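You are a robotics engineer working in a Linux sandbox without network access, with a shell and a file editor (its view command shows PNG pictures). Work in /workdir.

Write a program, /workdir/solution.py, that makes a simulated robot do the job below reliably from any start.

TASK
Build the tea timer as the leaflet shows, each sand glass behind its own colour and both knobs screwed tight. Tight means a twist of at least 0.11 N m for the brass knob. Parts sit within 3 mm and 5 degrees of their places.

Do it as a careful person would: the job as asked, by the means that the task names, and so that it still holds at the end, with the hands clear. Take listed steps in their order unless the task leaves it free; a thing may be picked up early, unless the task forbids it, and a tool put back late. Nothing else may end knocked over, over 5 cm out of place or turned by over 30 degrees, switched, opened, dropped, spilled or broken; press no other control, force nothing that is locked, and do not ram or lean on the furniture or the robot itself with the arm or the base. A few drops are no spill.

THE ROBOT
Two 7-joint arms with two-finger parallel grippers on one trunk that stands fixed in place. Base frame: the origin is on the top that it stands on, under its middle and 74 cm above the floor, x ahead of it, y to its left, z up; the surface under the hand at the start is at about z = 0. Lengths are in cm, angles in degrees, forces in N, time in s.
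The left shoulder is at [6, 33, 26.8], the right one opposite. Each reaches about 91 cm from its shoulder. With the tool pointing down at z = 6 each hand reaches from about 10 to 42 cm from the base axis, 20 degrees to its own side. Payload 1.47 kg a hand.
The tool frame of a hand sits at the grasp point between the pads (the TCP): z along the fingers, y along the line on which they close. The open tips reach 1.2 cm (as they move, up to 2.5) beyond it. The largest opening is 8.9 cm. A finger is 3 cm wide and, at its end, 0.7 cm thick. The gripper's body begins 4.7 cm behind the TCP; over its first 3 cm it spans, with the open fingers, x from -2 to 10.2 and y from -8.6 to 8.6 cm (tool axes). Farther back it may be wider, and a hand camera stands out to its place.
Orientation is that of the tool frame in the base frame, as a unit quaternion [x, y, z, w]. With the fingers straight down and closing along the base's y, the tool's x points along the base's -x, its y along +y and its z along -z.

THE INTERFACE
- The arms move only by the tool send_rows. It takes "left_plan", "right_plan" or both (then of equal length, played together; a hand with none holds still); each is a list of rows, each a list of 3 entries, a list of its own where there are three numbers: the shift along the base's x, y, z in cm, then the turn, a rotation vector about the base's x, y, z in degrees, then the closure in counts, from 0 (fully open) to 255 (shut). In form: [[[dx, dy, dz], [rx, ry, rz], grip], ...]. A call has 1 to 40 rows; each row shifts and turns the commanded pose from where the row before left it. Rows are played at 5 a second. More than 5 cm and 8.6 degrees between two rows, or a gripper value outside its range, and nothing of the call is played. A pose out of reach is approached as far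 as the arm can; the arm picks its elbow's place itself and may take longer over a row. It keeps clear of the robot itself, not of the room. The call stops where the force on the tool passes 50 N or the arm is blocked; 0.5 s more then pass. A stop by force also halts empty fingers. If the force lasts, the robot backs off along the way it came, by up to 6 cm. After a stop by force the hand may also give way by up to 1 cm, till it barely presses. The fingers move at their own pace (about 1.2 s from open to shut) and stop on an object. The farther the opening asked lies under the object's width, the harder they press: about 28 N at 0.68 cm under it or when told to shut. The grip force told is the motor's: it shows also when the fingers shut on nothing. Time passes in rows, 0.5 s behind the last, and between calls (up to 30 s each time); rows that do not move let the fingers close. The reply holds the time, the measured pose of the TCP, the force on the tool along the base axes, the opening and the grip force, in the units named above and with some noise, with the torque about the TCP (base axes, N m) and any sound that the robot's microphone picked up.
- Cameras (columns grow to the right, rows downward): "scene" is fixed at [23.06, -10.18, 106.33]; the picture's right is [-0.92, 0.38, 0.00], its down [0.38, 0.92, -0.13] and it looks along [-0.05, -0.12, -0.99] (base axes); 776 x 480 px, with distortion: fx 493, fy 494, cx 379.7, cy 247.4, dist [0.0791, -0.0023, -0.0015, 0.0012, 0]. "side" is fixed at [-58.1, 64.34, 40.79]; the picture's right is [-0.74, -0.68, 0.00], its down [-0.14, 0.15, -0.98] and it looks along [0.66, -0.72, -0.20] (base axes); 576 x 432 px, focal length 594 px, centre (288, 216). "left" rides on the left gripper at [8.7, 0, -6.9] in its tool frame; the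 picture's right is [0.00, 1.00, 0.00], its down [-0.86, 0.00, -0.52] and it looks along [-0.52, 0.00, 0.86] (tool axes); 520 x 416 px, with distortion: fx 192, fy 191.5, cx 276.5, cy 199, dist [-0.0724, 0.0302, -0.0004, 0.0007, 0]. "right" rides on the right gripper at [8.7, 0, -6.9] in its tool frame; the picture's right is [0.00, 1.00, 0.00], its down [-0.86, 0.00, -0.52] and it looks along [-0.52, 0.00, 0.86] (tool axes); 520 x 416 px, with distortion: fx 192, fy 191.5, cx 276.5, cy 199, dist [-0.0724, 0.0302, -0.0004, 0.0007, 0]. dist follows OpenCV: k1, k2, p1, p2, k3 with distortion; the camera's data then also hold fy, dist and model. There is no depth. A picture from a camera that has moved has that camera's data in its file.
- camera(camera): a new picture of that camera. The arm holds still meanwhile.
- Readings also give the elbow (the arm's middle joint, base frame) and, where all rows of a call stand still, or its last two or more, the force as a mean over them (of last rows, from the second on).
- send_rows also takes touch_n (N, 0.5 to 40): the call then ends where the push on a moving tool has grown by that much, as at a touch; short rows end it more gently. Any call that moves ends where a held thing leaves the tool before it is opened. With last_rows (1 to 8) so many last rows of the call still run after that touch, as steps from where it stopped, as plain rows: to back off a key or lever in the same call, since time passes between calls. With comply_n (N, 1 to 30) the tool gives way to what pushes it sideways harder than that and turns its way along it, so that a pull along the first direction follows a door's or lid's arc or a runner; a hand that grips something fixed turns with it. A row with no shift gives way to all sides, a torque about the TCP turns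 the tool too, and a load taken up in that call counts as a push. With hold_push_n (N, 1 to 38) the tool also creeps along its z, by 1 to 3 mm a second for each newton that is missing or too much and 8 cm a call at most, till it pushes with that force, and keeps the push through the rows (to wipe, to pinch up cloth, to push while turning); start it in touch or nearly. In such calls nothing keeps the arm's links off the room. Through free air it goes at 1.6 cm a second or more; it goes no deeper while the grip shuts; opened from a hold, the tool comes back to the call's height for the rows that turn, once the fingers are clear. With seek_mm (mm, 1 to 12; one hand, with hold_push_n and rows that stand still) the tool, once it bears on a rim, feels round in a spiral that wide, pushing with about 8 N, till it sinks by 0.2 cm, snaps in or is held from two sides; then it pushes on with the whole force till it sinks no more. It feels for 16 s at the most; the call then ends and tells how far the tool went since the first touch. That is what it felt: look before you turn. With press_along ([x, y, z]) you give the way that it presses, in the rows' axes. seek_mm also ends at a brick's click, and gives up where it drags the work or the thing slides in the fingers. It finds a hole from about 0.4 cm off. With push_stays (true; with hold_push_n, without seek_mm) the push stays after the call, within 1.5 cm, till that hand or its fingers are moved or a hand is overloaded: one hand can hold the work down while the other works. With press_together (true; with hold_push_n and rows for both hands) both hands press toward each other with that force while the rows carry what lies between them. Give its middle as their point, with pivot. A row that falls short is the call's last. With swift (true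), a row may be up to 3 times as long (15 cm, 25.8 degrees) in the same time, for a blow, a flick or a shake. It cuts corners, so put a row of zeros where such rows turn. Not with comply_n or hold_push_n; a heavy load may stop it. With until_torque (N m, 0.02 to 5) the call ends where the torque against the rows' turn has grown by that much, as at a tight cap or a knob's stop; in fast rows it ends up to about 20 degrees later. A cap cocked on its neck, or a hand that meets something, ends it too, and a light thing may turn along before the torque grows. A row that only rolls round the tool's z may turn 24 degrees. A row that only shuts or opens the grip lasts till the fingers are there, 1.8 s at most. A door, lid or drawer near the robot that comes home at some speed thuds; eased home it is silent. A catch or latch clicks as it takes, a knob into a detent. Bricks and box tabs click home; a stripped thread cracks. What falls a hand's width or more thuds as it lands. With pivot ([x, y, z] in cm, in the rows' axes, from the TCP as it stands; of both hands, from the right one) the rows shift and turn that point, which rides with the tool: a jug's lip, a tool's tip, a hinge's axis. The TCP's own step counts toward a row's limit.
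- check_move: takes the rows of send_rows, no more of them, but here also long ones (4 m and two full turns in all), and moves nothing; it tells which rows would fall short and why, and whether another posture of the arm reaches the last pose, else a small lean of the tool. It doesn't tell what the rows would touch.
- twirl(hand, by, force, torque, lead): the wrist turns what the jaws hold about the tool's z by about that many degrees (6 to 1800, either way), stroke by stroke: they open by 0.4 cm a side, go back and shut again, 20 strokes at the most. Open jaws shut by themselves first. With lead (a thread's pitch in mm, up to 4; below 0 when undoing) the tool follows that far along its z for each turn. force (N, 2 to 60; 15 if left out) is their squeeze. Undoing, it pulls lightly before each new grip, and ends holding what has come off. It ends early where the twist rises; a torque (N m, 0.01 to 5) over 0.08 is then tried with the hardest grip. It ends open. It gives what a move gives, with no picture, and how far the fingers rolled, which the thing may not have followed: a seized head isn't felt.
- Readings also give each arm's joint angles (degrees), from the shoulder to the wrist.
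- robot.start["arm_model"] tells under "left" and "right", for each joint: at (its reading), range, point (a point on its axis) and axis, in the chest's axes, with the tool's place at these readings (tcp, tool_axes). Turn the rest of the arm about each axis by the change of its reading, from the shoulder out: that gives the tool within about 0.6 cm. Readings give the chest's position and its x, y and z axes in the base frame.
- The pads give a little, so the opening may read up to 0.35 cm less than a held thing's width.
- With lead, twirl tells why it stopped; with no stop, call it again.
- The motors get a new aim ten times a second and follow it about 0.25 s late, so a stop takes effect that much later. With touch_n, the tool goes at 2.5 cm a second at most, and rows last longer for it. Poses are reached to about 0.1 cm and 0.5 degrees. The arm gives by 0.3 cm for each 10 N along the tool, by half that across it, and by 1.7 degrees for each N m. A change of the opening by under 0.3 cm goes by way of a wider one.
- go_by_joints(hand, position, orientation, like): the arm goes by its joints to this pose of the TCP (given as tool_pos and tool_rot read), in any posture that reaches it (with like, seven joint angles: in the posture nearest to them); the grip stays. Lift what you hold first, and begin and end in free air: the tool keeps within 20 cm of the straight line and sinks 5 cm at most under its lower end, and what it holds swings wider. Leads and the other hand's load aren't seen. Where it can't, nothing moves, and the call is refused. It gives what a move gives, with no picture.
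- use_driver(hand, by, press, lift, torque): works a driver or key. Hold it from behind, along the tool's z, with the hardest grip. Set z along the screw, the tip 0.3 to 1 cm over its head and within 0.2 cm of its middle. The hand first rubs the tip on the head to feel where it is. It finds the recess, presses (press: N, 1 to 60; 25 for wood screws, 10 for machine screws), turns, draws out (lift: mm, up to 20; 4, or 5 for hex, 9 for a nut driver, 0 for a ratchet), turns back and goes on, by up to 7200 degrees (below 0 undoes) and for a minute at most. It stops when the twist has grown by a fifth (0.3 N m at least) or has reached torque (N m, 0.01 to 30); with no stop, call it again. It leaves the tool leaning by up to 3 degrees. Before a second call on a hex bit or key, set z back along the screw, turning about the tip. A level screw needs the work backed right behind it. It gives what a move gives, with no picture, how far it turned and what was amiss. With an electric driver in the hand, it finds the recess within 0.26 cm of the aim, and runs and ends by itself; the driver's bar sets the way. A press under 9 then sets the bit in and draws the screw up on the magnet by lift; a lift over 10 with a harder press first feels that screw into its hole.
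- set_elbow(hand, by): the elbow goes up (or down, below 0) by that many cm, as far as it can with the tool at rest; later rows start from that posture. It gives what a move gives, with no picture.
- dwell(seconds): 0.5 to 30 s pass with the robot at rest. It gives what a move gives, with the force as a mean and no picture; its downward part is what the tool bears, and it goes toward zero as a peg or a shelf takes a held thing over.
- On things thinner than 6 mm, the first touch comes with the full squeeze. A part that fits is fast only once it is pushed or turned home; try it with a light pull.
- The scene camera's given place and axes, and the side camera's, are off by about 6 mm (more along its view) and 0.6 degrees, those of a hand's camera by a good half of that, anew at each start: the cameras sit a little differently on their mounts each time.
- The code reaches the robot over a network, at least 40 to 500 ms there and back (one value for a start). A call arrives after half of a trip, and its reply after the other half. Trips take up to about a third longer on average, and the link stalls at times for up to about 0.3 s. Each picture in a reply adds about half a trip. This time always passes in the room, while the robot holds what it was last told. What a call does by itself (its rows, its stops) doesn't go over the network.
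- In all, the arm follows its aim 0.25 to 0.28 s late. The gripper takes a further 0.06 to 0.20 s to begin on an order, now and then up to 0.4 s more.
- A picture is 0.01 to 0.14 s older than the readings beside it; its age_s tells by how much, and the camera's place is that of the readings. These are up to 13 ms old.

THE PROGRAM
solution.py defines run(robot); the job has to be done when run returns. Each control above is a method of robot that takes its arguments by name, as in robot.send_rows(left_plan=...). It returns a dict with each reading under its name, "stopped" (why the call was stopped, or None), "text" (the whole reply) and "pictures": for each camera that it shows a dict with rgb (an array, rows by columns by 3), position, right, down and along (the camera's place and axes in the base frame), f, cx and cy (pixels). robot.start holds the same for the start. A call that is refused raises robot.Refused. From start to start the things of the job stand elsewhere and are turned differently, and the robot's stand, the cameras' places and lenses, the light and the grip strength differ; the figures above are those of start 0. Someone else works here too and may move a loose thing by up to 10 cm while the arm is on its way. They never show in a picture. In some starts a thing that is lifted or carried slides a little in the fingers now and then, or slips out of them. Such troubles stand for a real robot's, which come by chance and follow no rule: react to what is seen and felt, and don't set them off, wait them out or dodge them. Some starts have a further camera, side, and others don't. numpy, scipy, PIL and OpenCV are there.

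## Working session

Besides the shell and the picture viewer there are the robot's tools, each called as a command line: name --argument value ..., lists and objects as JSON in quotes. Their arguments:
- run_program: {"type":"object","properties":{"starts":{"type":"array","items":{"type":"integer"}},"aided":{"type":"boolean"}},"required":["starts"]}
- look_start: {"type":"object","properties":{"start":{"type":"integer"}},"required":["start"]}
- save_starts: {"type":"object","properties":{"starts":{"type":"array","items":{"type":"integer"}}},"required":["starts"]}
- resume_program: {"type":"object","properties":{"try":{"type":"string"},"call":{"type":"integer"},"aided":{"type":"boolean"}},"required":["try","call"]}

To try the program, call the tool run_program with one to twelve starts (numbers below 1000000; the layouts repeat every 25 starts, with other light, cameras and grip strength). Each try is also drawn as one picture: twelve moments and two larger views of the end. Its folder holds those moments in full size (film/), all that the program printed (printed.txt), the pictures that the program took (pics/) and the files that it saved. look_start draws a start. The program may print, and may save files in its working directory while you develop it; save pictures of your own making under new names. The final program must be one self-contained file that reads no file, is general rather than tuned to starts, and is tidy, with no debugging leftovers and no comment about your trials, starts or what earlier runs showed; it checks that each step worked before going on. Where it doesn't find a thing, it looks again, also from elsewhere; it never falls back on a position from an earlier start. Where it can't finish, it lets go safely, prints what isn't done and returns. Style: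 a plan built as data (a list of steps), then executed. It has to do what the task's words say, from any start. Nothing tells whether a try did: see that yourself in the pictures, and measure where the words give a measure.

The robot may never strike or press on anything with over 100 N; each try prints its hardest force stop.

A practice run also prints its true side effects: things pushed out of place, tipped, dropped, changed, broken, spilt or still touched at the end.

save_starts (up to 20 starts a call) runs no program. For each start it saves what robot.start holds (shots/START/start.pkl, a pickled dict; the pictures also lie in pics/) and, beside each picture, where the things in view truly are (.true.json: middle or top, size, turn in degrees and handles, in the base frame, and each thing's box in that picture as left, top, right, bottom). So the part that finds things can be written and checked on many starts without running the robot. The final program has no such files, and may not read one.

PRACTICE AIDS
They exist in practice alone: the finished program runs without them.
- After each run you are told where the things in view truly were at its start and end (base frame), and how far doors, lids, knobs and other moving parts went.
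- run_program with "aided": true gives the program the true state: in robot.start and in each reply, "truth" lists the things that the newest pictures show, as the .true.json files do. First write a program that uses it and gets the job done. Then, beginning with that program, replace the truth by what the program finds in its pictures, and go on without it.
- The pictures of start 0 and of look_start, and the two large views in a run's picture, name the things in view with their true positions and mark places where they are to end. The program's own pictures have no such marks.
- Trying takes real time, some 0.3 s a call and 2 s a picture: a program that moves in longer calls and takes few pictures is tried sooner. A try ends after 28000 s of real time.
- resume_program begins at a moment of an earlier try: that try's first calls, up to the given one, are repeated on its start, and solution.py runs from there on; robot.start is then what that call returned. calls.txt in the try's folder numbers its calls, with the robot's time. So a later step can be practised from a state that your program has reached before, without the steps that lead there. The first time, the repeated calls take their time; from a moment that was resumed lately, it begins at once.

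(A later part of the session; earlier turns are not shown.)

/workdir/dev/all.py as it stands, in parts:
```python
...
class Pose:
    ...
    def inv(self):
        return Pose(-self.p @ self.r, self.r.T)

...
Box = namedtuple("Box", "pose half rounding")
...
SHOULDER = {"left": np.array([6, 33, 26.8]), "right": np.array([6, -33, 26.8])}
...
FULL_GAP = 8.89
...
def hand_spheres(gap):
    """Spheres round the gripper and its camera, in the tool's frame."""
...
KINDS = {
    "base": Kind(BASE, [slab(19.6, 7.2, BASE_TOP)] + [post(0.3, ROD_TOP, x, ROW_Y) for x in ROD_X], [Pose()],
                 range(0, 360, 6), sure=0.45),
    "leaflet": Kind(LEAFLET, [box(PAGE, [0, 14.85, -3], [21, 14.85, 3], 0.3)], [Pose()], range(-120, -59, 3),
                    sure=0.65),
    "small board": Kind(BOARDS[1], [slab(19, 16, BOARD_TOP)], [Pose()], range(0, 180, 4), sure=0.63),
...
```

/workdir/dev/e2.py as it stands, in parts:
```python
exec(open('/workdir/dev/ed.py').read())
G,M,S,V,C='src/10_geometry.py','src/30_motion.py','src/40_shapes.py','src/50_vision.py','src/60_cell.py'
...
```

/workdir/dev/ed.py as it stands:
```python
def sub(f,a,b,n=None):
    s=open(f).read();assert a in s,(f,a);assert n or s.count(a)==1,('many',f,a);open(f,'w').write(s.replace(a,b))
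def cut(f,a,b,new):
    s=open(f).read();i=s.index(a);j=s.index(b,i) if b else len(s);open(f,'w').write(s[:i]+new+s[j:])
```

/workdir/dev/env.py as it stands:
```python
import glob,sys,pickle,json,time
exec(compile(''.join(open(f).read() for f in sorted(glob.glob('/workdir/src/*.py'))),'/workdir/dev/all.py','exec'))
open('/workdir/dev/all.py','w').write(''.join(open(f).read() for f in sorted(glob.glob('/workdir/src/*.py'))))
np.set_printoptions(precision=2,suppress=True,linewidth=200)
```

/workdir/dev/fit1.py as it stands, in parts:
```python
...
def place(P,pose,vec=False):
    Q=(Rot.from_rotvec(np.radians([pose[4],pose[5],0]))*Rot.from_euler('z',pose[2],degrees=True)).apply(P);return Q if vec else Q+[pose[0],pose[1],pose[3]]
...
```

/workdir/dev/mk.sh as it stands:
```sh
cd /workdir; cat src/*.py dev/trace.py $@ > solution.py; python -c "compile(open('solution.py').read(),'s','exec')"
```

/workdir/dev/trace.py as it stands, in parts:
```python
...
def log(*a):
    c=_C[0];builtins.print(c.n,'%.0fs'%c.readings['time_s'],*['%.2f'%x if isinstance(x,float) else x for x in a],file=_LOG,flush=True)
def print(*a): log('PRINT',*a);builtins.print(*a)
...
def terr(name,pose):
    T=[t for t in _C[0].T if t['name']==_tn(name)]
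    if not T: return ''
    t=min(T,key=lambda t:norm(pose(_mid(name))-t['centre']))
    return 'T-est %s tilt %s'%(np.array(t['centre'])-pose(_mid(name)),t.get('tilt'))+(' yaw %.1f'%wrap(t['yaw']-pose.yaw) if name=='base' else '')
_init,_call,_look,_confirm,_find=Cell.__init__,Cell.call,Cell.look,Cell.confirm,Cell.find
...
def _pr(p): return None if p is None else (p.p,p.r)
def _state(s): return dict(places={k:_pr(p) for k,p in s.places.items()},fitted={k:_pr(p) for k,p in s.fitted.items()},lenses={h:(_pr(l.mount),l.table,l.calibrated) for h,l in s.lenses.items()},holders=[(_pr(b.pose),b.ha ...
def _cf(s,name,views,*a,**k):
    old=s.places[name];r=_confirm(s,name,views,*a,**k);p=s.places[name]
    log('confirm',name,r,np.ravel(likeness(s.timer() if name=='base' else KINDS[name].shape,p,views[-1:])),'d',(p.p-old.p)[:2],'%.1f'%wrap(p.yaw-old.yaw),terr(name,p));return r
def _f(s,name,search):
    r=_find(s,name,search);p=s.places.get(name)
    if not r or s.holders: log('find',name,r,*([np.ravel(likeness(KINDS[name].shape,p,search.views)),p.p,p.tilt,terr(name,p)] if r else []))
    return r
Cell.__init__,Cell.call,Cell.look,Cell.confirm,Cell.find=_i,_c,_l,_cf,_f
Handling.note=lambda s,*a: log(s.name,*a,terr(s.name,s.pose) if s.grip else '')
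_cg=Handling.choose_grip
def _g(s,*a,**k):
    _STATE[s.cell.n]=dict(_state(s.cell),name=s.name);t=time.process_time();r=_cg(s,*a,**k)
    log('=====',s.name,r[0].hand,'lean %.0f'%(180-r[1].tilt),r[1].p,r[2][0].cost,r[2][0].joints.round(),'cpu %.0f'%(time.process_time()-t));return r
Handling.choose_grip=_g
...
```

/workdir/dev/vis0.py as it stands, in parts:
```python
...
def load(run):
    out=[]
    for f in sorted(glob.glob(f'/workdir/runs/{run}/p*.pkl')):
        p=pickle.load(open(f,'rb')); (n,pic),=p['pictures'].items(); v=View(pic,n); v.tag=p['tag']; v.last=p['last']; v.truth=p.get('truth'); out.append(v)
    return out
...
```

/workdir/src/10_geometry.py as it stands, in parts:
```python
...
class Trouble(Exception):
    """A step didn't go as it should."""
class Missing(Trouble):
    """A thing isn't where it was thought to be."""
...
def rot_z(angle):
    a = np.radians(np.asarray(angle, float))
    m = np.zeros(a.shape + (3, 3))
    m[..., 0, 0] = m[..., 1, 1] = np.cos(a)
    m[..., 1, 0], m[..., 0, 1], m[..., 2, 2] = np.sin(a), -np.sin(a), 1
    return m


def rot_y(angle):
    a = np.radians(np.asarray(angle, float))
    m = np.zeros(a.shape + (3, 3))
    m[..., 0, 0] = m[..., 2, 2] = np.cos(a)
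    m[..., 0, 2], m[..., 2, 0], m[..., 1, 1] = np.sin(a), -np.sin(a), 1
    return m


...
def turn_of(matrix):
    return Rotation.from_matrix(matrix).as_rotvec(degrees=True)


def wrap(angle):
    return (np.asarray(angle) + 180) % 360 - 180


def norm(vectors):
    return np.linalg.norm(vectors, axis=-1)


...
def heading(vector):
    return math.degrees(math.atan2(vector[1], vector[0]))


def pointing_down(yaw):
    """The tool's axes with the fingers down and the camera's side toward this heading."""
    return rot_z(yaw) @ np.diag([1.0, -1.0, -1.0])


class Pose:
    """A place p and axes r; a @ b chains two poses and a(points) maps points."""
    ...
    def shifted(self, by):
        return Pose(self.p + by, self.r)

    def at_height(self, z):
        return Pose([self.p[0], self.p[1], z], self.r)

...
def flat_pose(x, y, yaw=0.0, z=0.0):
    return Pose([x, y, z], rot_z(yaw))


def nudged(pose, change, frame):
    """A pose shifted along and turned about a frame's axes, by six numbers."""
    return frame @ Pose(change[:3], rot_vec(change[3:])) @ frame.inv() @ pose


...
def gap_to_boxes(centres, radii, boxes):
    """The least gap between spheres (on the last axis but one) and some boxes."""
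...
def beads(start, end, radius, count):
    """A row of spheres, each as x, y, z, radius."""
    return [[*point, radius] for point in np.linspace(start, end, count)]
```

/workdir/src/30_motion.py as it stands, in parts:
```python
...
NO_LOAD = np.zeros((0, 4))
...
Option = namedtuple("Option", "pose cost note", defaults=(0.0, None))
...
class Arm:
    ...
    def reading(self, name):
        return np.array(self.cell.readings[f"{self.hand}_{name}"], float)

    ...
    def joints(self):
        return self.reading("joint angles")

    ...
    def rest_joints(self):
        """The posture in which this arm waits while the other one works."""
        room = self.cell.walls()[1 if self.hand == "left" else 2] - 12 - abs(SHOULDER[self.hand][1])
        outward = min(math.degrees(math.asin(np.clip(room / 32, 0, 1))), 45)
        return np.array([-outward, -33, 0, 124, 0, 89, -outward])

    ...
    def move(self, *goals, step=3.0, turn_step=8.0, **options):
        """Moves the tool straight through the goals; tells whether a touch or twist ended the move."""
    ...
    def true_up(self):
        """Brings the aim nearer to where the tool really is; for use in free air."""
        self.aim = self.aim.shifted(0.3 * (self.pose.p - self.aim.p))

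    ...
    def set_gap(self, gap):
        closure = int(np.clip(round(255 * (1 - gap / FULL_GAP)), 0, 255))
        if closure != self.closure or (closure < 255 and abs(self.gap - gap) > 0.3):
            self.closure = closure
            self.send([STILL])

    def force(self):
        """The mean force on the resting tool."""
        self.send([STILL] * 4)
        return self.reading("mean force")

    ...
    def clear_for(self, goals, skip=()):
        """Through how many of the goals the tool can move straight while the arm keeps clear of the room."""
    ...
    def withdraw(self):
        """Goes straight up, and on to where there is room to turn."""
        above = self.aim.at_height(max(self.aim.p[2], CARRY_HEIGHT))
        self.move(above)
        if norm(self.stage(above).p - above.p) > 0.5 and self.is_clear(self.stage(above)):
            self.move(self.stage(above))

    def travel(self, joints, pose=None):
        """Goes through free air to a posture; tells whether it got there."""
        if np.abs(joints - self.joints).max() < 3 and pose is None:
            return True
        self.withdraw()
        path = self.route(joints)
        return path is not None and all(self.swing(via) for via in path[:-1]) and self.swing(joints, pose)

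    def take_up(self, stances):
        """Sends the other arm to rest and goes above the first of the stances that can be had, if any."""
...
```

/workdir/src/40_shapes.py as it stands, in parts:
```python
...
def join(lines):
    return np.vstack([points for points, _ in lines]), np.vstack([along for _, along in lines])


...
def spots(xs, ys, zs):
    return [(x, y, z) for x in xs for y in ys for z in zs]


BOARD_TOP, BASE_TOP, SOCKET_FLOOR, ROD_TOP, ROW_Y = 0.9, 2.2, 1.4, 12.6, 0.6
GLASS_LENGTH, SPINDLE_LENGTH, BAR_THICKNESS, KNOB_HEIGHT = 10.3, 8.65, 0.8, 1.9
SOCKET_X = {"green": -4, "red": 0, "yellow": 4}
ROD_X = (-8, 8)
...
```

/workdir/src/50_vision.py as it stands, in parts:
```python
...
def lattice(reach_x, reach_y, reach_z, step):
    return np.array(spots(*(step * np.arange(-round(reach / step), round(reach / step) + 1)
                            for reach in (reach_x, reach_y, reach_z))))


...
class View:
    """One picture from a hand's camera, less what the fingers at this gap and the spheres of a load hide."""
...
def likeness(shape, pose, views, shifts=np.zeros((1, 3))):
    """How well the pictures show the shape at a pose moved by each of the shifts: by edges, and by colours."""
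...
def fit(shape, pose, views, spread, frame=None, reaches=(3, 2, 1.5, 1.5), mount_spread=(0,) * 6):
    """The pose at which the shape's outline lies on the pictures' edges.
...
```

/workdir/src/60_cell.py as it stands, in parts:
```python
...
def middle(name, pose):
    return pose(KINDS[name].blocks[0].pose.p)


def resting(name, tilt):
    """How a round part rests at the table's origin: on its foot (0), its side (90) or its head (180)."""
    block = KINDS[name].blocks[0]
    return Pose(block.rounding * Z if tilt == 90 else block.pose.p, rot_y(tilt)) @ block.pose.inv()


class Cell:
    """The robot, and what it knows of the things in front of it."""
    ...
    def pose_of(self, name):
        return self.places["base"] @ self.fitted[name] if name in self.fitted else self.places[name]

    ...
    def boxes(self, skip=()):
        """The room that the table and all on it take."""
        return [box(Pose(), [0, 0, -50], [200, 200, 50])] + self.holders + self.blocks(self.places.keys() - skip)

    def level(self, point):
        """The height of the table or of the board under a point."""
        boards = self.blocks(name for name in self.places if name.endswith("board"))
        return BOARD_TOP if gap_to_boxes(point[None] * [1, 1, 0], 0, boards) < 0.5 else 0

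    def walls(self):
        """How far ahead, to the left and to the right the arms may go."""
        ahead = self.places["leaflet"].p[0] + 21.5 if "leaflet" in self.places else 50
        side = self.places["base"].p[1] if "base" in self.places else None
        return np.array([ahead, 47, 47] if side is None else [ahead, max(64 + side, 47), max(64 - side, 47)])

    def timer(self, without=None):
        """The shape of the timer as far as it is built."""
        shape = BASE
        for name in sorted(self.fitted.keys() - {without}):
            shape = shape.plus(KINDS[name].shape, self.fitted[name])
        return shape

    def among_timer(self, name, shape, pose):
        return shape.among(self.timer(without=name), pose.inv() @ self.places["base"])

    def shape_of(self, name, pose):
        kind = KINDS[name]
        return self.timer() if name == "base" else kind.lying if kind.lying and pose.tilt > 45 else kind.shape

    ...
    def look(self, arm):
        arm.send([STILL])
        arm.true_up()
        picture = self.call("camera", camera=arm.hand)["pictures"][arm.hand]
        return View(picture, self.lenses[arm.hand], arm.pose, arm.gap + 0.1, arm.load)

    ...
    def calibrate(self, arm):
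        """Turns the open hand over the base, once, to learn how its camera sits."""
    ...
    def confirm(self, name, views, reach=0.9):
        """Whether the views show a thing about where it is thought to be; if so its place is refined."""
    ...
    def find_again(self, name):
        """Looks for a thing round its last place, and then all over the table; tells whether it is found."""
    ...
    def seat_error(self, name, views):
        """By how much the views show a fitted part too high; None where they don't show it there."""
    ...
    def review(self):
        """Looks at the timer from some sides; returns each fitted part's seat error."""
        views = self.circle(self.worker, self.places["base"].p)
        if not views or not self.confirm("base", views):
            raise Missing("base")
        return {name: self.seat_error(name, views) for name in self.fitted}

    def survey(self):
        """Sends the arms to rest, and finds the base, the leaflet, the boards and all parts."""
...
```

```bash
cd /workdir && cp src/70_skills.py dev/old_skills.py && cat > src/70_skills.py <<'E'
# ---------------------------------------------------------------------------- handling the parts

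# width: what the fingers close on; grips: (cost, the tool's pose on the part); headings: the turns that leave it
# the same; body: spheres round it; meets and seats: the heights of its foot where it first meets the timer and
# where it comes to rest on it; slack: how far above its seat it may seem to stop and yet be home.
Part = namedtuple("Part", "width height grips headings body meets seats slack")
ANY_HEADING = range(0, 360, 15)
REACH = 2.45
GENTLE, FIRM = 2.5, 7
TAPS, PUSHES = 18, 16
SNUG, TIGHT, TIGHTEST = 0.07, 0.135, 0.19


def grips(tip, leans, offsets=(0,), lean_cost=0.2, cost=0):
    """Grips with the finger tips this far above a part's foot."""
    return [(cost + abs(offset) / 1.3 + lean_cost * abs(lean),
             Pose([offset, 0, tip + 1.5 * abs(math.sin(math.radians(lean))) * (tip < 1)],
                  pointing_down(0) @ rot_y(lean)) @ Pose(-REACH * Z)) for lean in leans for offset in offsets]


def slanted_grip(spot, yaw, lean):
    """A leaning pose of the tool round something low on a spot, the fingers' corners just over the ground."""
    axes = pointing_down(yaw) @ rot_y(lean)
    slant = axes[:, 2] * [1, 1, 0]
    return Pose(spot + 1.3 * slant + (0.2 + 1.5 * norm(slant)) * Z, axes) @ Pose(-REACH * Z)


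GLASS_PART = Part(2.07, GLASS_LENGTH, grips(7.35, (0, 15, -15)), ANY_HEADING, beads(Z, 9 * Z, 1.1, 5),
                  BASE_TOP, SOCKET_FLOOR, 0.45)
SPINDLE_PART = Part(1.64, SPINDLE_LENGTH, grips(6.0, (0, 15, -15)), ANY_HEADING, beads(0.8 * Z, 8 * Z, 0.9, 5),
                    ROD_TOP, BASE_TOP, 0.55)
BAR_PART = Part(3.4, BAR_THICKNESS, grips(-0.8, (0, 25, -25), (0, 2.5, -2.5)) + grips(0.15, [0], (0, 2, -2), cost=30),
                (0, 180), beads([-8.7, 0, 0.4], [8.7, 0, 0.4], 1.6, 9), ROD_TOP, BASE_TOP + SPINDLE_LENGTH, 0.25)
KNOB_PART = Part(2.07, KNOB_HEIGHT, grips(0.2, (0, 15, -15), lean_cost=0.4), ANY_HEADING, beads(Z, Z, 1.1, 1),
                 ROD_TOP, ROD_TOP - 0.3, 0.3)


class Carrying:
    """Taking up one loose part, and setting it down again."""

    def __init__(self, cell, name, part):
        self.cell, self.name, self.part = cell, name, part
        self.arm, self.grip = cell.worker, None

    @property
    def opening(self):
        return self.part.width + 1.3

    @property
    def pose(self):
        """Where the held part is."""
        return self.arm.pose @ self.grip.inv()

    def body(self, grip):
        spheres = np.array(self.part.body)
        return np.column_stack([grip.inv()(spheres[:, :3]), spheres[:, 3]])

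    def twins(self, pose):
        return [pose @ flat_pose(0, 0, yaw) for yaw in self.part.headings]

    def stances(self, arm, poses, grip, gap=None, then=None):
        """The ways in which an arm can hold the part at any of these poses."""
        return arm.stances([Option(pose @ grip, note=pose) for pose in poses], gap or self.part.width + 0.8,
                           self.cell.boxes([self.name]), self.body(grip), then=then)

    def approach(self, stances):
        """Takes the hand above one of the stances; returns the part's pose that goes with it."""
        option = self.arm.take_up(stances)
        if not option:
            raise Trouble(f"the {self.arm.hand} arm finds no way for the {self.name}")
        return option.note

    def choices(self, some_grips):
        """Each arm with each grip behind what that costs, cheapest first."""
        return sorted(((cost + (arm.hand == "left") + 2 * (arm is not self.cell.worker), arm, grip)
                       for cost, grip in some_grips for arm in self.cell.arms.values()), key=lambda c: c[0])

    def choose_grip(self, some_grips, sources, targets):
        """The arm, grip and stances at the sources that serve best for the way to a grip's targets, if any."""
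        least, best = np.inf, None
        for cost, arm, grip in self.choices(some_grips):
            if cost + 0.5 > least:
                break
            there = self.stances(arm, sources, grip, self.opening) and self.stances(arm, targets(grip), grip)
            if there and cost + there[0].cost < least:
                here = self.stances(arm, sources, grip, self.opening, there[0].joints)
                if here and cost + there[0].cost + here[0].cost < least:
                    least, best = cost + there[0].cost + here[0].cost, (arm, grip, here)
        return best

    def grasp(self, choice):
        """Looks at the part from just above, takes hold of it in the chosen way and lifts it."""
        if not choice:
            raise Trouble(f"no arm can take hold of the {self.name}")
        cell, (arm, grip, stances) = self.cell, choice
        self.arm = arm
        cell.calibrate(arm)
        arm.set_gap(self.opening + 1.5)
        stands = cell.places[self.name] = self.approach(stances)
        top = stands(np.array(self.part.body)[:, :3])[:, 2].max() + 1
        hover = (stands @ grip).at_height(top + 5)
        arm.move(hover)
        if not cell.confirm(self.name, [cell.look(arm)]):
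            raise Missing(self.name)
        goal = cell.places[self.name] @ grip
        arm.set_gap(self.opening)
        if arm.move(goal.at_height(top + 3.6), goal, step=0.5, touch_n=GENTLE):
            if arm.pose.p[2] > goal.p[2] + 0.3:
                raise Missing(self.name)
            arm.move(arm.aim.shifted(0.15 * Z))
        arm.set_gap(0)
        if abs(arm.gap - self.part.width + 0.15) > 0.35:
            raise Missing(self.name)
        self.grip = cell.places[self.name].inv() @ arm.pose
        self.grip.p[1] = 0
        arm.load = self.body(self.grip)
        arm.move(arm.aim.shifted(5 * Z), step=1)
        self.feel_part()

    def has_slipped_out(self):
        return self.arm.gap < self.part.width - 0.6

    def feel_part(self):
        if self.has_slipped_out():
            raise Trouble(f"the {self.name} has slipped out of the fingers")

    def release(self):
        self.arm.set_gap(self.part.width + 0.8)
        self.grip, self.arm.load = None, NO_LOAD

    def free_rests(self, tilt, grip):
        """Poses of the part at this tilt on the roomiest spots of the table, as low as the fingers allow."""
        points = np.array(spots(range(18, 41, 2), range(-44, 45, 2), [0.5]))
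        room = gap_to_boxes(points[:, None], 0, self.cell.boxes([self.name])[1:])
        room = np.minimum(room, (self.cell.walls() - points @ np.array([X, Y, -Y]).T).min(1) - 5)
        rest, hand = resting(self.name, tilt) if self.part is not BAR_PART else Pose(), hand_spheres(self.part.width)
        rest = rest.shifted(max(0.25 - ((rest @ grip)(hand[:, :3])[:, 2] - hand[:, 3]).min(), 0) * Z)
        rests = []
        while room.max() > 4 + 2.5 * (tilt == 90 or self.part is BAR_PART) and len(rests) < 36:
            spot = points[room.argmax()]
            rests += [flat_pose(*spot[:2], yaw) @ rest for yaw in range(0, 360, 30)]
            room[norm(points - spot) < 15] = 0
        return rests

    def set_down(self, rests):
        """Puts the held part down at one of the rests, by touch."""
        arm = self.arm
        rest = self.approach(self.stances(arm, rests, self.grip, then=arm.joints))
        goal = rest @ self.grip
        arm.move(goal.shifted(3 * Z))
        arm.move(goal.shifted(-0.6 * Z), step=0.2, touch_n=GENTLE)
        arm.move(arm.aim.shifted(0.1 * Z))
        self.feel_part()
        self.cell.places[self.name] = rest
        self.release()
        arm.set_gap(self.opening + 1.5)
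        arm.withdraw()

    def turn_over(self):
        """Gives the fallen part a quarter turn toward standing, or lays it where there is room for that."""
        cell, pose = self.cell, self.cell.places[self.name]
        lies = pose.tilt < 135
        pose = Pose(pose.p, rot_z(heading(pose.r[:, 2])) @ rot_y(pose.tilt))
        sources = [pose] if lies else self.twins(pose)
        leaning = self.low_grips(pose, (45, 55, 35, 62))
        if lies and (choice := self.choose_grip(leaning, sources, lambda grip: self.free_rests(0, grip))):
            self.grasp(choice)
            self.set_down(self.free_rests(0, self.grip))
        else:
            self.grasp(self.choose_grip(self.low_grips(pose, (0, 20, -20)) * lies + leaning, sources, self.handy_rests))
            self.set_down(self.handy_rests(self.grip))
        if not cell.find_again(self.name):
            raise Missing(self.name)

    def low_grips(self, pose, leans):
        """Grips near the fallen part's head, with the hand leaning to that side and the camera above or below."""
        spot = pose(max(self.part.height - 2.4, 0.75) * Z)
        spot[2] = self.cell.level(spot) if self.part is KNOB_PART else spot[2] - self.part.width / 2
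        yaw = heading(pose.r[:, 1]) - 90
        return [(i + 2 * (side < 0), pose.inv() @ slanted_grip(spot, yaw + 90 - 90 * side, -side * lean))
                for i, lean in enumerate(leans) for side in (1, -1)]

    def handy_rests(self, grip):
        """Poses on its side from which the part can be stood up."""
        next_grip = self.low_grips(resting(self.name, 90).shifted(-99 * X), [45])[0][1]
        return [stance.option.note for arm in self.cell.arms.values()
                for stance in self.stances(arm, self.free_rests(90, grip), next_grip)[:8]]

    def recover(self, trouble):
        """Gets the hand clear after a trouble, and looks for what has gone astray."""
        cell, arm, astray = self.cell, self.cell.worker, getattr(trouble, "name", None)
        arm.force()
        dropped = self.grip and self.has_slipped_out()
        if dropped:
            astray, cell.places[self.name] = self.name, flat_pose(*self.pose.p[:2])
            self.release()
        if not self.grip:
            arm.set_gap(max(arm.gap, self.part.width + 0.8))
        arm.withdraw()
        if not self.grip:
            arm.set_gap(FULL_GAP)
        if astray and not cell.find_again(astray):
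            raise Missing(astray)
        for name, error in cell.review().items() if dropped else ():
            if error is None and cell.find_again(name):
                del cell.fitted[name]
                cell.done.discard(name)

    def let_go(self):
        """Sets down the part if it is still held."""
        if self.grip and not self.has_slipped_out():
            self.set_down(self.free_rests(0, self.grip) + self.free_rests(90, self.grip) * (self.pose.tilt > 45))


class Hunch:
    """How likely each shift of a part, along and across the fingers, is to take it over its opening."""

    def __init__(self):
        self.shifts = lattice(0.6, 0.32, 0, 0.04)
        self.chances = (1 + norm(self.shifts / [0.16, 0.11, 1]) ** 2) ** -2

    def nearness(self, shifts, width):
        return np.exp(-(norm(shifts - self.shifts) / width) ** 2)

    def best(self):
        return self.shifts[np.argmax(self.nearness(self.shifts[:, None], 0.09) @ self.chances)]

    def rule_out(self, shift):
        self.chances *= 1 - 0.9 * self.nearness(shift * [1, 1, 0], 0.08)


class Fitting(Carrying):
    """The way of one part from where it stands to its seat on the timer."""

    def __init__(self, cell, name, part, x):
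        super().__init__(cell, name, part)
        self.seat = Pose([x, ROW_Y, part.seats])

    def carry_out(self):
        self.pick()
        self.push_home(self.insert())
        self.release()
        error = self.check(self.seat)
        if error > self.part.slack:
            self.cell.places[self.name] = self.cell.pose_of(self.name).shifted(error * Z)
            del self.cell.fitted[self.name]
            raise Trouble(f"the {self.name} sits too high")

    def pick(self):
        cell = self.cell
        if self.grip:
            return
        for _ in range(4):
            if cell.places[self.name].tilt < 45:
                return self.grasp(self.choose_grip(self.part.grips, self.twins(cell.places[self.name]),
                                                   lambda grip: self.twins(cell.places["base"] @ self.seat)))
            self.turn_over()
        raise Trouble(f"the {self.name} won't stand")

    def look_at_base(self, reach=0.9):
        view = self.cell.look(self.arm)
        if not self.cell.confirm("base", [view], reach):
            raise Missing("base")
        return view

    def look_at_part(self, view, swings):
        """Checks how the part sits in the fingers, where it may have slid and, if it swings, turned."""
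        pose, views = self.pose, [View(view.picture, view.lens, view.tool, self.arm.gap + 0.1)]
        shape = self.cell.among_timer(self.name, KINDS[self.name].held or KINDS[self.name].shape, pose)
        pads = Pose(self.arm.pose(1.5 * Z), pose.r)
        turns = np.array([0, -1.5, 1.5, -3, 3, -4.5, 4.5, -6, 6, -8, 8, -10, 10] if swings else [0])
        slides = np.arange(-1.5, 0.75, 0.1)
        scores = np.array([np.mean(likeness(shape, nudged(pose, [0, 0, 0, 0, turn, 0], pads), views,
                                            np.outer(slides, Z)), 0) for turn in turns])
        scores -= 0.008 * np.abs(turns)[:, None] + 0.08 * np.abs(slides)
        i, j = np.unravel_index(scores.argmax(), scores.shape)
        seen = fit(shape, nudged(pose, [0, 0, slides[j], 0, turns[i], 0], pads), views,
                   [0.07, 0.03, 0.3, 0.1, 1.5 * swings, 0.3], pads)
        change = pose.inv() @ seen
        self.note("in hand", scores[0, 15], scores.max(), change.p, turn_of(change.r))
        if likeness(shape, seen, views)[0] > 0.35 and (not -0.1 < change.p[2] < 0.2 or change.tilt > 1.5):
            self.grip = seen.inv() @ self.arm.pose

    def bring_to_seat(self):
        """Brings the part to just over its seat; returns the part's pose where it will meet the timer."""
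        cell, arm, is_bar = self.cell, self.arm, self.part is BAR_PART
        base = cell.places["base"]
        seat = self.approach(self.stances(arm, self.twins(base @ self.seat), self.grip, then=arm.joints))
        meeting = base.inv() @ seat.at_height(self.part.meets)
        self.feel_part()
        if is_bar:
            arm.move(next(filter(arm.is_clear, (arm.aim @ Pose(by * Y) for by in (11, -11, 8, -8))), arm.aim))
        self.look_at_part(self.look_at_base(), swings=self.part is not KNOB_PART)
        goal = cell.places["base"] @ meeting.shifted(1.5 * Z) @ self.grip
        arm.move(goal.at_height(arm.aim.p[2]), goal)
        self.look_at_part(cell.look(arm) if is_bar else self.look_at_base(0.3), swings=is_bar)
        return cell.places["base"] @ meeting

    def is_caught(self):
        """Whether the held part is hemmed in to both sides, as a knob is by the end of its rod."""
        arm, rest, along = self.arm, self.arm.aim, self.pose.r[:, 0]
        pushes = []
        for side in (1, -1):
            arm.move(rest.shifted(0.06 * Z + side * 0.2 * along), step=0.1)
            pushes.append(arm.force() @ along)
        arm.move(rest, step=0.1)
        self.note("caught", np.array(pushes))
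        return pushes[1] - pushes[0] > 2.5

    def insert(self):
        """Lowers the part lightly, and again a little aside, until it goes in; returns the tool's pose at home."""
        arm, part, hunch = self.arm, self.part, Hunch()
        meeting = self.bring_to_seat()
        for _ in range(TAPS):
            goal = meeting @ Pose(hunch.best()) @ self.grip
            arm.move(arm.aim.at_height(goal.p[2] + 0.5), goal.shifted(0.5 * Z))
            arm.true_up()
            touched = arm.move(goal.shifted(-0.7 * Z), step=0.12, touch_n=GENTLE)
            self.feel_part()
            reached = meeting.inv()(self.pose.p)
            depth = -reached[2]
            self.note("tap", hunch.best()[:2], "depth", depth, "at", reached[:2])
            if depth > 0.1 and (not touched and part is not KNOB_PART or self.is_caught()):
                return goal.shifted((part.seats - part.meets) * Z)
            if not touched:
                raise Missing("base")
            hunch.rule_out(reached)
            if depth < -0.15:
                self.grip = self.grip.shifted(-depth * Z)
        raise Trouble(f"the {self.name} doesn't go in")

    def push_home(self, goal):
        """Lowers the inserted part to its seat; where it snags, eases off and gives way to the side."""
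        arm = self.arm
        for _ in range(PUSHES):
            touched = arm.move(goal.shifted(-0.7 * Z), step=0.3, touch_n=FIRM)
            self.feel_part()
            self.note("seated", arm.pose.p[2] - goal.p[2], arm.reading("contact_force"))
            if not touched:
                raise Missing("base")
            if arm.pose.p[2] < goal.p[2] + self.part.slack:
                return
            arm.move(arm.aim.shifted(0.15 * Z))
            goal = goal.shifted(0.05 * np.clip(arm.force(), -2, 2) * [1, 1, 0])
            arm.move(goal.at_height(arm.aim.p[2]))
        raise Trouble(f"the {self.name} doesn't go all the way down")

    def check(self, seat):
        """Lifts the hand off and looks whether the part is in its place; returns by how much it is too high."""
        cell, arm = self.cell, self.arm
        cell.places[self.name], cell.fitted[self.name] = cell.places["base"] @ seat, seat
        arm.move(arm.aim.shifted(3 * Z), step=1)
        arm.move(arm.aim.shifted(5 * Z))
        arm.set_gap(self.opening + 1.5)
        error = cell.seat_error(self.name, [self.look_at_base()])
        if error is None or error > self.part.slack:
            error = cell.review()[self.name]
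        if error is None:
            del cell.fitted[self.name]
            raise Missing(self.name)
        return error


class Screwing(Fitting):
    """The way of a knob on to its rod and down the thread."""

    def carry_out(self):
        if self.name not in self.cell.fitted:
            self.start_thread()
        home = self.seat.at_height(BAR_PART.seats + BAR_THICKNESS)
        stroke = self.reach_round(home.shifted(0.35 * Z))
        tight = self.screw_down(stroke)
        self.release()
        if self.check(home) > self.part.slack or not tight:
            raise Trouble(f"the {self.name} isn't screwed down")

    def start_thread(self):
        """Sets the knob on its rod and gives it a first turn."""
        self.pick()
        self.insert()
        try:
            stroke = self.stroke_range(self.pose.p)
            self.wind_back(stroke)
            self.turn(stroke, SNUG)
        finally:
            self.release()
            self.check(self.seat)

    def reach_round(self, seat):
        """Puts the open fingers round the knob on its rod; returns the stroke through which they can turn."""
        cell = self.cell
        arm, grip, stances = self.choose_turning_grip(cell.places["base"] @ seat)
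        self.arm, before = arm, cell.places["base"]
        cell.calibrate(arm)
        knob = self.approach(stances)
        arm.move((knob @ grip).shifted(5 * Z))
        self.look_at_base()
        knob = cell.places["base"] @ before.inv() @ knob
        arm.set_gap(self.opening)
        if arm.move((knob @ grip).shifted(3 * Z), knob @ grip, step=0.5, touch_n=FIRM):
            raise Trouble(f"the fingers don't get round the {self.name}")
        return self.stroke_range(knob.p)

    def choose_turning_grip(self, pose):
        """The arm, the grip and the stances at the knob that leave the most room to turn."""
        least, best = np.inf, None
        for cost, arm, grip in self.choices(self.part.grips):
            if cost + 0.5 > least:
                break
            stances = self.stances(arm, self.twins(pose), grip, self.opening)
            yaws = np.array([stance.option.note.yaw for stance in stances])
            rolls = np.array([stance.joints[6] for stance in stances])
            near = (np.abs(wrap(yaws - yaws[:, None])) < 65) & (np.abs(rolls - rolls[:, None]) < 90)
            stances = sorted((stance._replace(cost=stance.cost + 0.8 * (9 - count))
                              for stance, count in zip(stances, near.sum(1))), key=lambda stance: stance.cost)
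            if stances and cost + stances[0].cost < least:
                least, best = cost + stances[0].cost, (arm, grip, stances)
        if not best:
            raise Trouble(f"no arm can turn the {self.name}")
        self.note("turning", least, best[0].hand, 180 - best[1].tilt)
        return best

    def stroke_range(self, axis):
        """Poses of the tool round a knob's axis, clockwise, as far both ways as the arm can turn."""
        arm, skip, ways = self.arm, ["base", self.name, *self.cell.fitted], []
        for way in (1, -1):
            poses = [nudged(arm.aim, [0, 0, 0, 0, 0, way * angle], Pose(axis)) for angle in range(8, 210, 8)]
            ways.append(poses[:arm.clear_for(poses, skip)])
        while len(ways[0]) + len(ways[1]) > 26:
            max(ways, key=len).pop()
        self.note("range", len(ways[0]) * 8, len(ways[1]) * 8)
        if not ways[0] + ways[1]:
            raise Trouble(f"there is no room to turn the {self.name}")
        return ways[0][::-1] + [arm.aim] + ways[1]

    def wind_back(self, stroke):
        now = min(range(len(stroke)), key=lambda i: norm(turn_of(stroke[i].r @ self.arm.aim.r.T)))
        self.arm.move(*stroke[now::-1], turn_step=8.5)

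    def turn(self, stroke, torque, step=8.5):
        """Turns the held knob through a stroke, bearing down a little; tells whether the twist stopped it."""
        return self.arm.move(*(pose.shifted(-0.12 * Z) for pose in stroke[1:]), turn_step=step, until_torque=torque)

    def screw_down(self, stroke):
        """Turns the knob, stroke by stroke, until it is snug and then tight; tells whether it got tight."""
        twists, stage = (SNUG, TIGHT, TIGHTEST), 0
        for _ in range(450 // max(len(stroke) - 1, 5)):
            self.wind_back(stroke)
            self.arm.set_gap(0 if stage else self.part.width - 0.55)
            if self.arm.gap < self.part.width - 0.4:
                break
            stopped = self.turn(stroke[:9 - 2 * stage], twists[stage], 2) if stage else self.turn(stroke, SNUG)
            if stage: self.note("tight", _, stage, stopped, self.arm.reading("grip_force"))
            if twists[stage] == TIGHTEST:
                return True
            stage = stage + 1 if stopped else 0
            self.release()
        return False


E
cat > src/80_plan.py <<'E'
# ---------------------------------------------------------------------------- the plan

Step = namedtuple("Step", "skill name part x")
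PLAN = [
    Step(Fitting, "green glass", GLASS_PART, SOCKET_X["green"]),
    Step(Fitting, "red glass", GLASS_PART, SOCKET_X["red"]),
    Step(Fitting, "yellow glass", GLASS_PART, SOCKET_X["yellow"]),
    Step(Fitting, "first spindle", SPINDLE_PART, ROD_X[0]),
    Step(Fitting, "second spindle", SPINDLE_PART, ROD_X[1]),
    Step(Fitting, "top bar", BAR_PART, 0),
    Step(Screwing, "first knob", KNOB_PART, ROD_X[0]),
    Step(Screwing, "second knob", KNOB_PART, ROD_X[1]),
]
MOST_SETBACKS = 6


def build(cell, jobs):
    """Carries out the first job that isn't done until none is left, and recovers from troubles on the way."""
    setbacks, job, setback = Counter(), None, None
    while undone := [each for each in jobs if each.name not in cell.done]:
        try:
            if setback:
                job.recover(setback)
            else:
                job = undone[0]
                job.carry_out()
                cell.done.add(job.name)
            setback = None
        except (Trouble, cell.robot.Refused) as trouble:
            log("TROUBLE", trouble)
            setback = trouble
            setbacks[job.name] += 1
            if setbacks[job.name] > MOST_SETBACKS:
                raise
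    for name, error in cell.review().items():
        if error is None or error > 0.3:
            print(f"The last look doesn't show the {name} in its place.")


def stand_clear(cell, jobs):
    """Sets down what is still held, opens the hands and sends the arms to rest."""
    for job in jobs:
        with suppress(Trouble, cell.robot.Refused):
            job.let_go()
    for arm in (cell.worker, cell.worker.other):
        with suppress(Trouble, cell.robot.Refused):
            if not len(arm.load):
                arm.set_gap(min(arm.gap + 1, FULL_GAP))
            arm.travel(arm.rest_joints())


def run(robot):
    cell = Cell(robot)
    jobs = [step.skill(cell, step.name, step.part, step.x) for step in PLAN]
    try:
        cell.survey()
        build(cell, jobs)
    except (Trouble, robot.Refused) as trouble:
        print(f"Stopped: {trouble}.")
    stand_clear(cell, jobs)
    undone = [step.name for step in PLAN if step.name not in cell.done]
    print(f"Not done: {', '.join(undone)}." if undone else "All steps are done.")
E
python - <<'E'
exec(open('/workdir/dev/ed.py').read())
T='dev/trace.py'
sub(T,'Handling','Carrying',1)
sub(T,"def _f(s,name,search):\n    r=_find(s,name,search)","def _f(s,name,search,**k):\n    r=_find(s,name,search,**k)")
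sub(T,"likeness(KINDS[name].shape,p,search.views)","likeness(s.shape_of(name,p),p,search.views)")
sub(T,"likeness(s.timer() if name=='base' else KINDS[name].shape,p,views[-1:])","likeness(s.shape_of(name,p),p,views)")
sub(T,"    log('=====',s.name,r[0]","    if not r: log('===== none',s.name,'cpu %.0f'%(time.process_time()-t));return r\n    log('=====',s.name,r[0]")
sub(T,"holders=[(","done=set(s.done),aims={h:(_pr(a.aim),a.closure) for h,a in s.arms.items()},holders=[(")
open(T,'a').write('''_ins=Cell.inspect
def _in(s,name,arm):
    _ins(s,name,arm);p=s.places[name];log('inspect',name,middle(name,p),p.tilt,heading(p.r[:,2]),terr(name,p))
Cell.inspect=_in
def restore(cell,st):
    cell.places={k:Pose(*p) for k,p in st['places'].items()};cell.fitted={k:Pose(*p) for k,p in st['fitted'].items()}
    cell.done=set(st.get('done',cell.fitted))
    for h,(m,t,c) in st['lenses'].items(): l=cell.lenses[h];l.mount=m and Pose(*m);l.table=t;l.calibrated=c
    cell.holders=[Box(Pose(*p),h,r) for p,h,r in st['holders']];cell.worker=cell.arms[st['worker']]
    for h,a in cell.arms.items():
        if 'aims' in st: a.aim,a.closure=Pose(*st['aims'][h][0]),st['aims'][h][1]
        else: a.closure=int(round(255*max(1-a.gap/FULL_GAP,0)))
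''')
E
cat > dev/st.py <<'E'
# usage: st.py run [call] -> lists choose_grip states or writes dev/state_x.py
import sys,pickle,base64
S=pickle.load(open('/workdir/runs/%s/state.pkl'%sys.argv[1],'rb'))
if len(sys.argv)<3: print([(n,s['name']) for n,s in S.items()])
else: open('/workdir/dev/state_x.py','w').write('import base64\nST=pickle.loads(base64.b64decode(%r))\n'%base64.b64encode(pickle.dumps(S[int(sys.argv[2])])))
E
sh dev/mk.sh; for r in 150 151 156 161; do python dev/st.py 027_start$r; done
cat > dev/a9.py <<'E'
exec(open('/workdir/dev/env.py').read())
import os;os.chdir('/tmp');exec(open('/workdir/dev/trace.py').read())
st=pickle.load(open('/workdir/runs/027_start156/state.pkl','rb'))[280]
class R: start=st['readings']
cell=Cell(R);restore(cell,st);print=builtins.print
for name,part in(('first knob',KNOB_PART),('second spindle',SPINDLE_PART)):
  cell.fitted.pop(name,0)
  j=Screwing(cell,name,part,-8)
  for yaw,tilt in [(y,90) for y in range(0,360,60)]+[(0,180)]*(part is KNOB_PART):
    pose=cell.places[name]=(flat_pose(37.5,-36.9,yaw) if part is KNOB_PART else flat_pose(38,-48,yaw))@resting(name,tilt)
    lies=tilt==90;src=[pose] if lies else j.twins(pose);t=time.time()
    L=j.low_grips(pose,(45,55,35,62))
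    c=lies and _cg(j,L,src,lambda g:j.free_rests(0,g));how='direct'
    if not c: c=_cg(j,j.low_grips(pose,(0,20,-20))*lies+L,src,j.handy_rests);how='lay'
    print(name,yaw,tilt,how,c and (c[0].hand,c[1].p,c[1].r[:,2],c[1].r[:,0],round(c[2][0].cost,1),c[2][0].option.pose.p),'%.0fs'%(time.time()-t))
E
python dev/a9.py | sed 's/array//g'
```

```text
[(39, 'green glass'), (74, 'red glass'), (108, 'yellow glass'), (142, 'first spindle'), (181, 'second spindle'), (220, 'top bar'), (284, 'first knob'), (388, 'second knob')]
[(38, 'green glass'), (73, 'red glass'), (107, 'yellow glass'), (163, 'first spindle'), (199, 'second spindle'), (233, 'top bar'), (280, 'first knob'), (384, 'second knob')]
[(37, 'green glass'), (71, 'red glass'), (103, 'yellow glass'), (135, 'first spindle'), (172, 'second spindle'), (213, 'top bar'), (250, 'first knob'), (280, 'first knob'), (295, 'first knob'), (310, 'first knob'), (325, 'first knob')]
[(37, 'green glass'), (92, 'red glass'), (146, 'yellow glass'), (178, 'first spindle'), (241, 'second spindle'), (348, 'top bar'), (393, 'first knob'), (499, 'second knob')]
first knob 0 90 lay None 5s
first knob 60 90 lay None 6s
first knob 120 90 lay None 2s
first knob 180 90 direct ('right', ([-2.03,  0.  ,  1.41]), ([ 0.82, -0.  , -0.57]), ([0.57, 0.  , 0.82]), 6.6, ([ 37.04, -36.9 ,   3.07])) 1s
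first knob 240 90 lay None 6s
first knob 300 90 direct ('right', ([-1.95,  0.  ,  1.56]), ([ 0.71, -0.  , -0.71]), ([0.71, 0.  , 0.71]), 3.9, ([ 37.81, -37.43,   2.99])) 4s
first knob 0 180 lay ('left', ([-0.66,  0.  , -1.17]), ([0.57, 0.  , 0.82]), ([-0.82,  0.  ,  0.57]), 18.8, ([ 36.93, -36.57,   3.07])) 14s
second spindle 0 90 direct ('right', ([-2.17,  0.  ,  7.06]), ([ 0.71,  0.  , -0.71]), ([0.71, 0.  , 0.71]), 7.1, ([ 40.74, -48.  ,   2.99])) 2s
second spindle 60 90 lay None 6s
second spindle 120 90 direct ('right', ([-2.25, -0.  ,  6.91]), ([ 0.82, -0.  , -0.57]), ([-0.57, -0.  , -0.82]), 5.5, ([ 36.71, -45.76,   3.07])) 1s
second spindle 180 90 direct ('right', ([-2.25,  0.  ,  6.91]), ([ 0.82, -0.  , -0.57]), ([-0.57, -0.  , -0.82]), 4.3, ([ 35.42, -48.  ,   3.07])) 1s
second spindle 240 90 direct ('right', ([-2.17,  0.  ,  7.06]), ([ 0.71,  0.  , -0.71]), ([ 0.71, -0.  ,  0.71]), 4.0, ([ 36.63, -50.37,   2.99])) 4s
second spindle 300 90 direct ('right', ([-2.17,  0.  ,  7.06]), ([ 0.71, -0.  , -0.71]), ([0.71, 0.  , 0.71]), 3.9, ([ 39.37, -50.37,   2.99])) 4s
```

```bash
cd /workdir && cat > dev/a10.py <<'E'
exec(open('/workdir/dev/env.py').read())
import os;os.chdir('/tmp');exec(open('/workdir/dev/trace.py').read())
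print=builtins.print
for run in sorted(glob.glob('/workdir/runs/027*/state.pkl')):
  S=pickle.load(open(run,'rb'));st=[s for s in S.values() if s['name']=='first knob']
  if not st: continue
  class R: start=st[0]['readings']
  cell=Cell(R);restore(cell,st[0]);name='first knob'
  j=Screwing(cell,name,KNOB_PART,-8)
  pose=resting(name,90).shifted(-99*X);g0=j.low_grips(pose,[0])[0][1];g=j.low_grips(pose,[45])[0][1]
  F=j.free_rests(90,g0);out=''
  for i in range(0,len(F),12):
    out+=' %s'%middle(name,F[i])[:2]+str([[len(j.stances(a,F[i:i+12],x)) for x in (g0,g)] for a in cell.arms.values()])
  print(run[-14:-10],out,[p.p[:2] for p in j.free_rests(0,g)[::12]])
E
python dev/a10.py | sed 's/array//g'
```

```text
t150  [40. 28.][[11, 11], [0, 1]] [18. 30.][[0, 3], [0, 0]] [ 34. -12.][[10, 3], [10, 4]] [([40., 28.]), ([18., 30.]), ([ 34., -12.])]
t151  [40. 28.][[11, 10], [0, 1]] [18. 30.][[0, 3], [0, 0]] [ 34. -12.][[10, 3], [10, 4]] [([40., 28.]), ([18., 30.]), ([ 34., -12.])]
t155  [40. 24.][[12, 11], [0, 3]] [18. 28.][[0, 1], [0, 2]] [ 32. -12.][[12, 2], [12, 4]] [([40., 24.]), ([18., 28.]), ([ 32., -12.])]
t156  [18. 28.][[0, 1], [0, 1]] [40. 28.][[11, 9], [0, 0]] [([18., 28.]), ([40., 28.]), ([ 18., -24.])]
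t157  [40. 44.][[12, 10], [0, 1]] [32. -4.][[12, 3], [12, 2]] [ 18. -44.][[0, 0], [0, 1]] [([40., 44.]), ([32., -4.]), ([ 18., -44.])]
t158  [40. 28.][[11, 11], [0, 1]] [24. 28.][[1, 5], [0, 2]] [ 36. -12.][[11, 4], [11, 5]] [([40., 28.]), ([24., 28.]), ([ 36., -12.])]
t161  [40. 44.][[12, 11], [0, 1]] [24. 44.][[12, 6], [0, 0]] [ 40. -44.][[0, 1], [12, 10]] [([40., 44.]), ([24., 44.]), ([ 40., -44.])]
t162  [36.  2.][[12, 9], [12, 9]] [18. 44.][[10, 3], [0, 0]] [40. 44.][[12, 10], [0, 1]] [([36.,  2.]), ([18., 44.]), ([40., 44.])]
```

```bash
cd /workdir && cat > dev/e3.py <<'E'
exec(open('/workdir/dev/ed.py').read())
K='src/70_skills.py'
cut(K,'    def free_rests(','    def set_down(','''    def free_rests(self, arm, grip, tilt=0):
        """Poses of the part at this tilt on roomy spots of the table, as low as the fingers allow."""
        points = np.array(spots(range(16, 47, 2), range(-56, 57, 2), [0.5]))
        room = gap_to_boxes(points[:, None], 0, self.cell.boxes([self.name])[1:])
        room = np.minimum(room, (self.cell.walls() - points @ np.array([X, Y, -Y]).T).min(1) - 5)
        merit = np.minimum(room, 10) - 0.3 * np.abs(norm((points - SHOULDER[arm.hand])[:, :2]) - 36)
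        merit[room < 4 + 3 * (self.part is BAR_PART or tilt == 90 and self.part is not KNOB_PART)] = -np.inf
        rest, hand = resting(self.name, tilt), hand_spheres(self.part.width)
        rest = rest.shifted(max(0.25 - ((rest @ grip)(hand[:, :3])[:, 2] - hand[:, 3]).min(), 0) * Z)
        rests = []
        while np.isfinite(merit.max()) and len(rests) < 48:
            spot = points[merit.argmax()]
            rests += [flat_pose(*spot[:2], yaw) @ rest for yaw in range(0, 360, 30)]
            merit[norm(points - spot) < 12] = -np.inf
        return rests

''')
sub(K,'targets(grip)','targets(arm, grip)')
sub(K,'lambda grip: self.free_rests(0, grip)','self.free_rests')
sub(K,'self.set_down(self.free_rests(0, self.grip))','self.set_down(self.free_rests(self.arm, self.grip))')
sub(K,'self.handy_rests(self.grip)','self.handy_rests(self.arm, self.grip)')
cut(K,'    def handy_rests(','    def recover(','''    def handy_rests(self, arm, grip):
        """Poses on its side from which the part can be stood up."""
        next_grip = self.low_grips(resting(self.name, 90), [45])[0][1]
        return [stance.option.note for stance in self.stances(arm, self.free_rests(arm, grip, 90), next_grip)[:12]]

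''')
sub(K,'self.free_rests(0, self.grip) + self.free_rests(90, self.grip) * (self.pose.tilt > 45)','self.free_rests(self.arm, self.grip, 90 * round(self.pose.tilt / 90))')
sub(K,'lambda grip: self.twins','lambda *_: self.twins')
sub(K,"serve best for the way to a grip's targets, if any","serve best for the way to the targets, if any")
E
python dev/e3.py; sed -i 's/lambda g:j.free_rests(0,g)/j.free_rests/' dev/a9.py; python dev/a9.py | sed 's/array//g; s/  */ /g'
```

```text
first knob 0 90 lay ('right', ([-1.61, 0. , 0.75]), ([ 1., 0., -0.]), ([0., 0., 1.]), 3.9, ([ 37.3 , -36.9 , 2.65])) 5s
first knob 60 90 lay ('right', ([-1.61, 0. , 0.75]), ([ 1., 0., -0.]), ([ 0., -0., 1.]), 3.9, ([ 37.4 , -37.07, 2.65])) 7s
first knob 120 90 lay ('right', ([-1.98, 0. , 0.36]), ([0.94, 0. , 0.34]), ([-0.34, 0. , 0.94]), 3.2, ([ 37.8 , -37.41, 3.02])) 3s
first knob 180 90 direct ('right', ([-2.03, 0. , 1.41]), ([ 0.82, -0. , -0.57]), ([0.57, 0. , 0.82]), 11.0, ([ 37.04, -36.9 , 3.07])) 2s
first knob 240 90 lay ('right', ([-1.61, 0. , 0.75]), ([ 1., 0., -0.]), ([ 0., -0., 1.]), 4.3, ([ 37.6 , -36.73, 2.65])) 7s
first knob 300 90 direct ('right', ([-1.95, 0. , 1.56]), ([ 0.71, -0. , -0.71]), ([0.71, 0. , 0.71]), 3.9, ([ 37.81, -37.43, 2.99])) 6s
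first knob 0 180 lay ('right', ([-0.81, 0. , -1.09]), ([0.71, 0. , 0.71]), ([-0.71, 0. , 0.71]), 3.9, ([ 38.07, -37.47, 2.99])) 16s
second spindle 0 90 direct ('right', ([-2.25, 0. , 6.91]), ([ 0.82, 0. , -0.57]), ([0.57, 0. , 0.82]), 3.6, ([ 40.58, -48. , 3.07])) 3s
second spindle 60 90 lay ('right', ([-1.83, -0. , 6.25]), ([ 1., 0., -0.]), ([ 0., -0., 1.]), 3.9, ([ 38.96, -46.33, 2.65])) 5s
second spindle 120 90 direct ('right', ([-2.25, -0. , 6.91]), ([ 0.82, -0. , -0.57]), ([-0.57, -0. , -0.82]), 5.5, ([ 36.71, -45.76, 3.07])) 1s
second spindle 180 90 direct ('right', ([-2.25, 0. , 6.91]), ([ 0.82, -0. , -0.57]), ([0.57, 0. , 0.82]), 5.6, ([ 35.42, -48. , 3.07])) 2s
second spindle 240 90 direct ('right', ([-2.17, 0. , 7.06]), ([ 0.71, 0. , -0.71]), ([ 0.71, -0. , 0.71]), 4.0, ([ 36.63, -50.37, 2.99])) 4s
second spindle 300 90 direct ('right', ([-2.17, 0. , 7.06]), ([ 0.71, -0. , -0.71]), ([0.71, 0. , 0.71]), 3.9, ([ 39.37, -50.37, 2.99])) 5s
```

```bash
cd /workdir && cat > dev/res1.py <<'E'
def _survey(cell):
    restore(cell,ST);cell.find_again(ST['name'])
Cell.survey=_survey
E
python dev/st.py 027_start156 280 && sh dev/mk.sh dev/state_x.py dev/res1.py
cat > dev/lg.sh <<'E'
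d=${1:-$(ls -d /workdir/runs/* | tail -1)}; [ -d $d ] || d=$(ls -d /workdir/runs/*$1 | tail -1); grep -v "confirm base True" $d/log.txt | sed 's/ glass//; s/ spindle/S/; s/ knob/K/; s/depth/d/; s/  */ /g; s/T-est//; s/\[ /[/g; s/ \]/]/g; s/\([^0-9]\)0\.\([0-9]\)/\1.\2/g' | cut -c1-${2:-140}
E
```

```text
(no output)
```

resume_program --try "027_start156" --call 280 --aided true

```text
start 156: the program ran to its end; ended at 1036 s after 493 calls; force stops 0; side effects: none; picture: runs/028_start156/film.png
truly, at the start (base frame, cm): timer base middle [25.8, -17.8, 6.3], turned -50.0 degrees; green sand glass middle [24.4, 0.5, 6.0], turned -174.0 degrees; red sand glass middle [31.9, 6.8, 6.0], turned -174.0 degrees; yellow sand glass middle [23.3, 11.5, 6.0], turned -174.0 degrees; top bar middle [18.7, -41.5, 2.5], turned -94.0 degrees; spindle middle [31.1, -36.4, 5.2], turned 176.0 degrees; spindle middle [30.3, -48.3, 5.2], turned 176.0 degrees; brass knob middle [26.4, -39.5, 1.9], turned 144.0 degrees; brass knob middle [26.5, -44.4, 1.9], turned 84.0 degrees; tea timer leaflet middle [50.0, -13.1, 13.3], turned -93.0 degrees; sand glass board middle [27.4, 6.4, 0.9], turned -84.0 degrees
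truly, at the end (base frame, cm): timer base middle [25.8, -17.8, 6.3], turned -50.0 degrees; green sand glass middle [23.7, -14.3, 6.5], turned -164.0 degrees; red sand glass middle [26.3, -17.3, 6.5], turned -164.0 degrees; yellow sand glass middle [28.8, -20.4, 6.5], turned 179.0 degrees; top bar middle [26.2, -17.3, 11.3], turned -50.0 degrees; spindle middle [21.1, -11.3, 6.5], turned -129.0 degrees; spindle middle [31.4, -23.4, 6.5], turned -100.0 degrees; brass knob middle [34.1, -9.5, 1.0], turned 91.0 degrees; brass knob middle [26.5, -44.4, 1.9], turned 84.0 degrees; spindle board middle [24.7, -41.9, 1.5], turned -94.0 degrees
Stopped: the first knob doesn't go in.
Not done: first knob, second knob.
```

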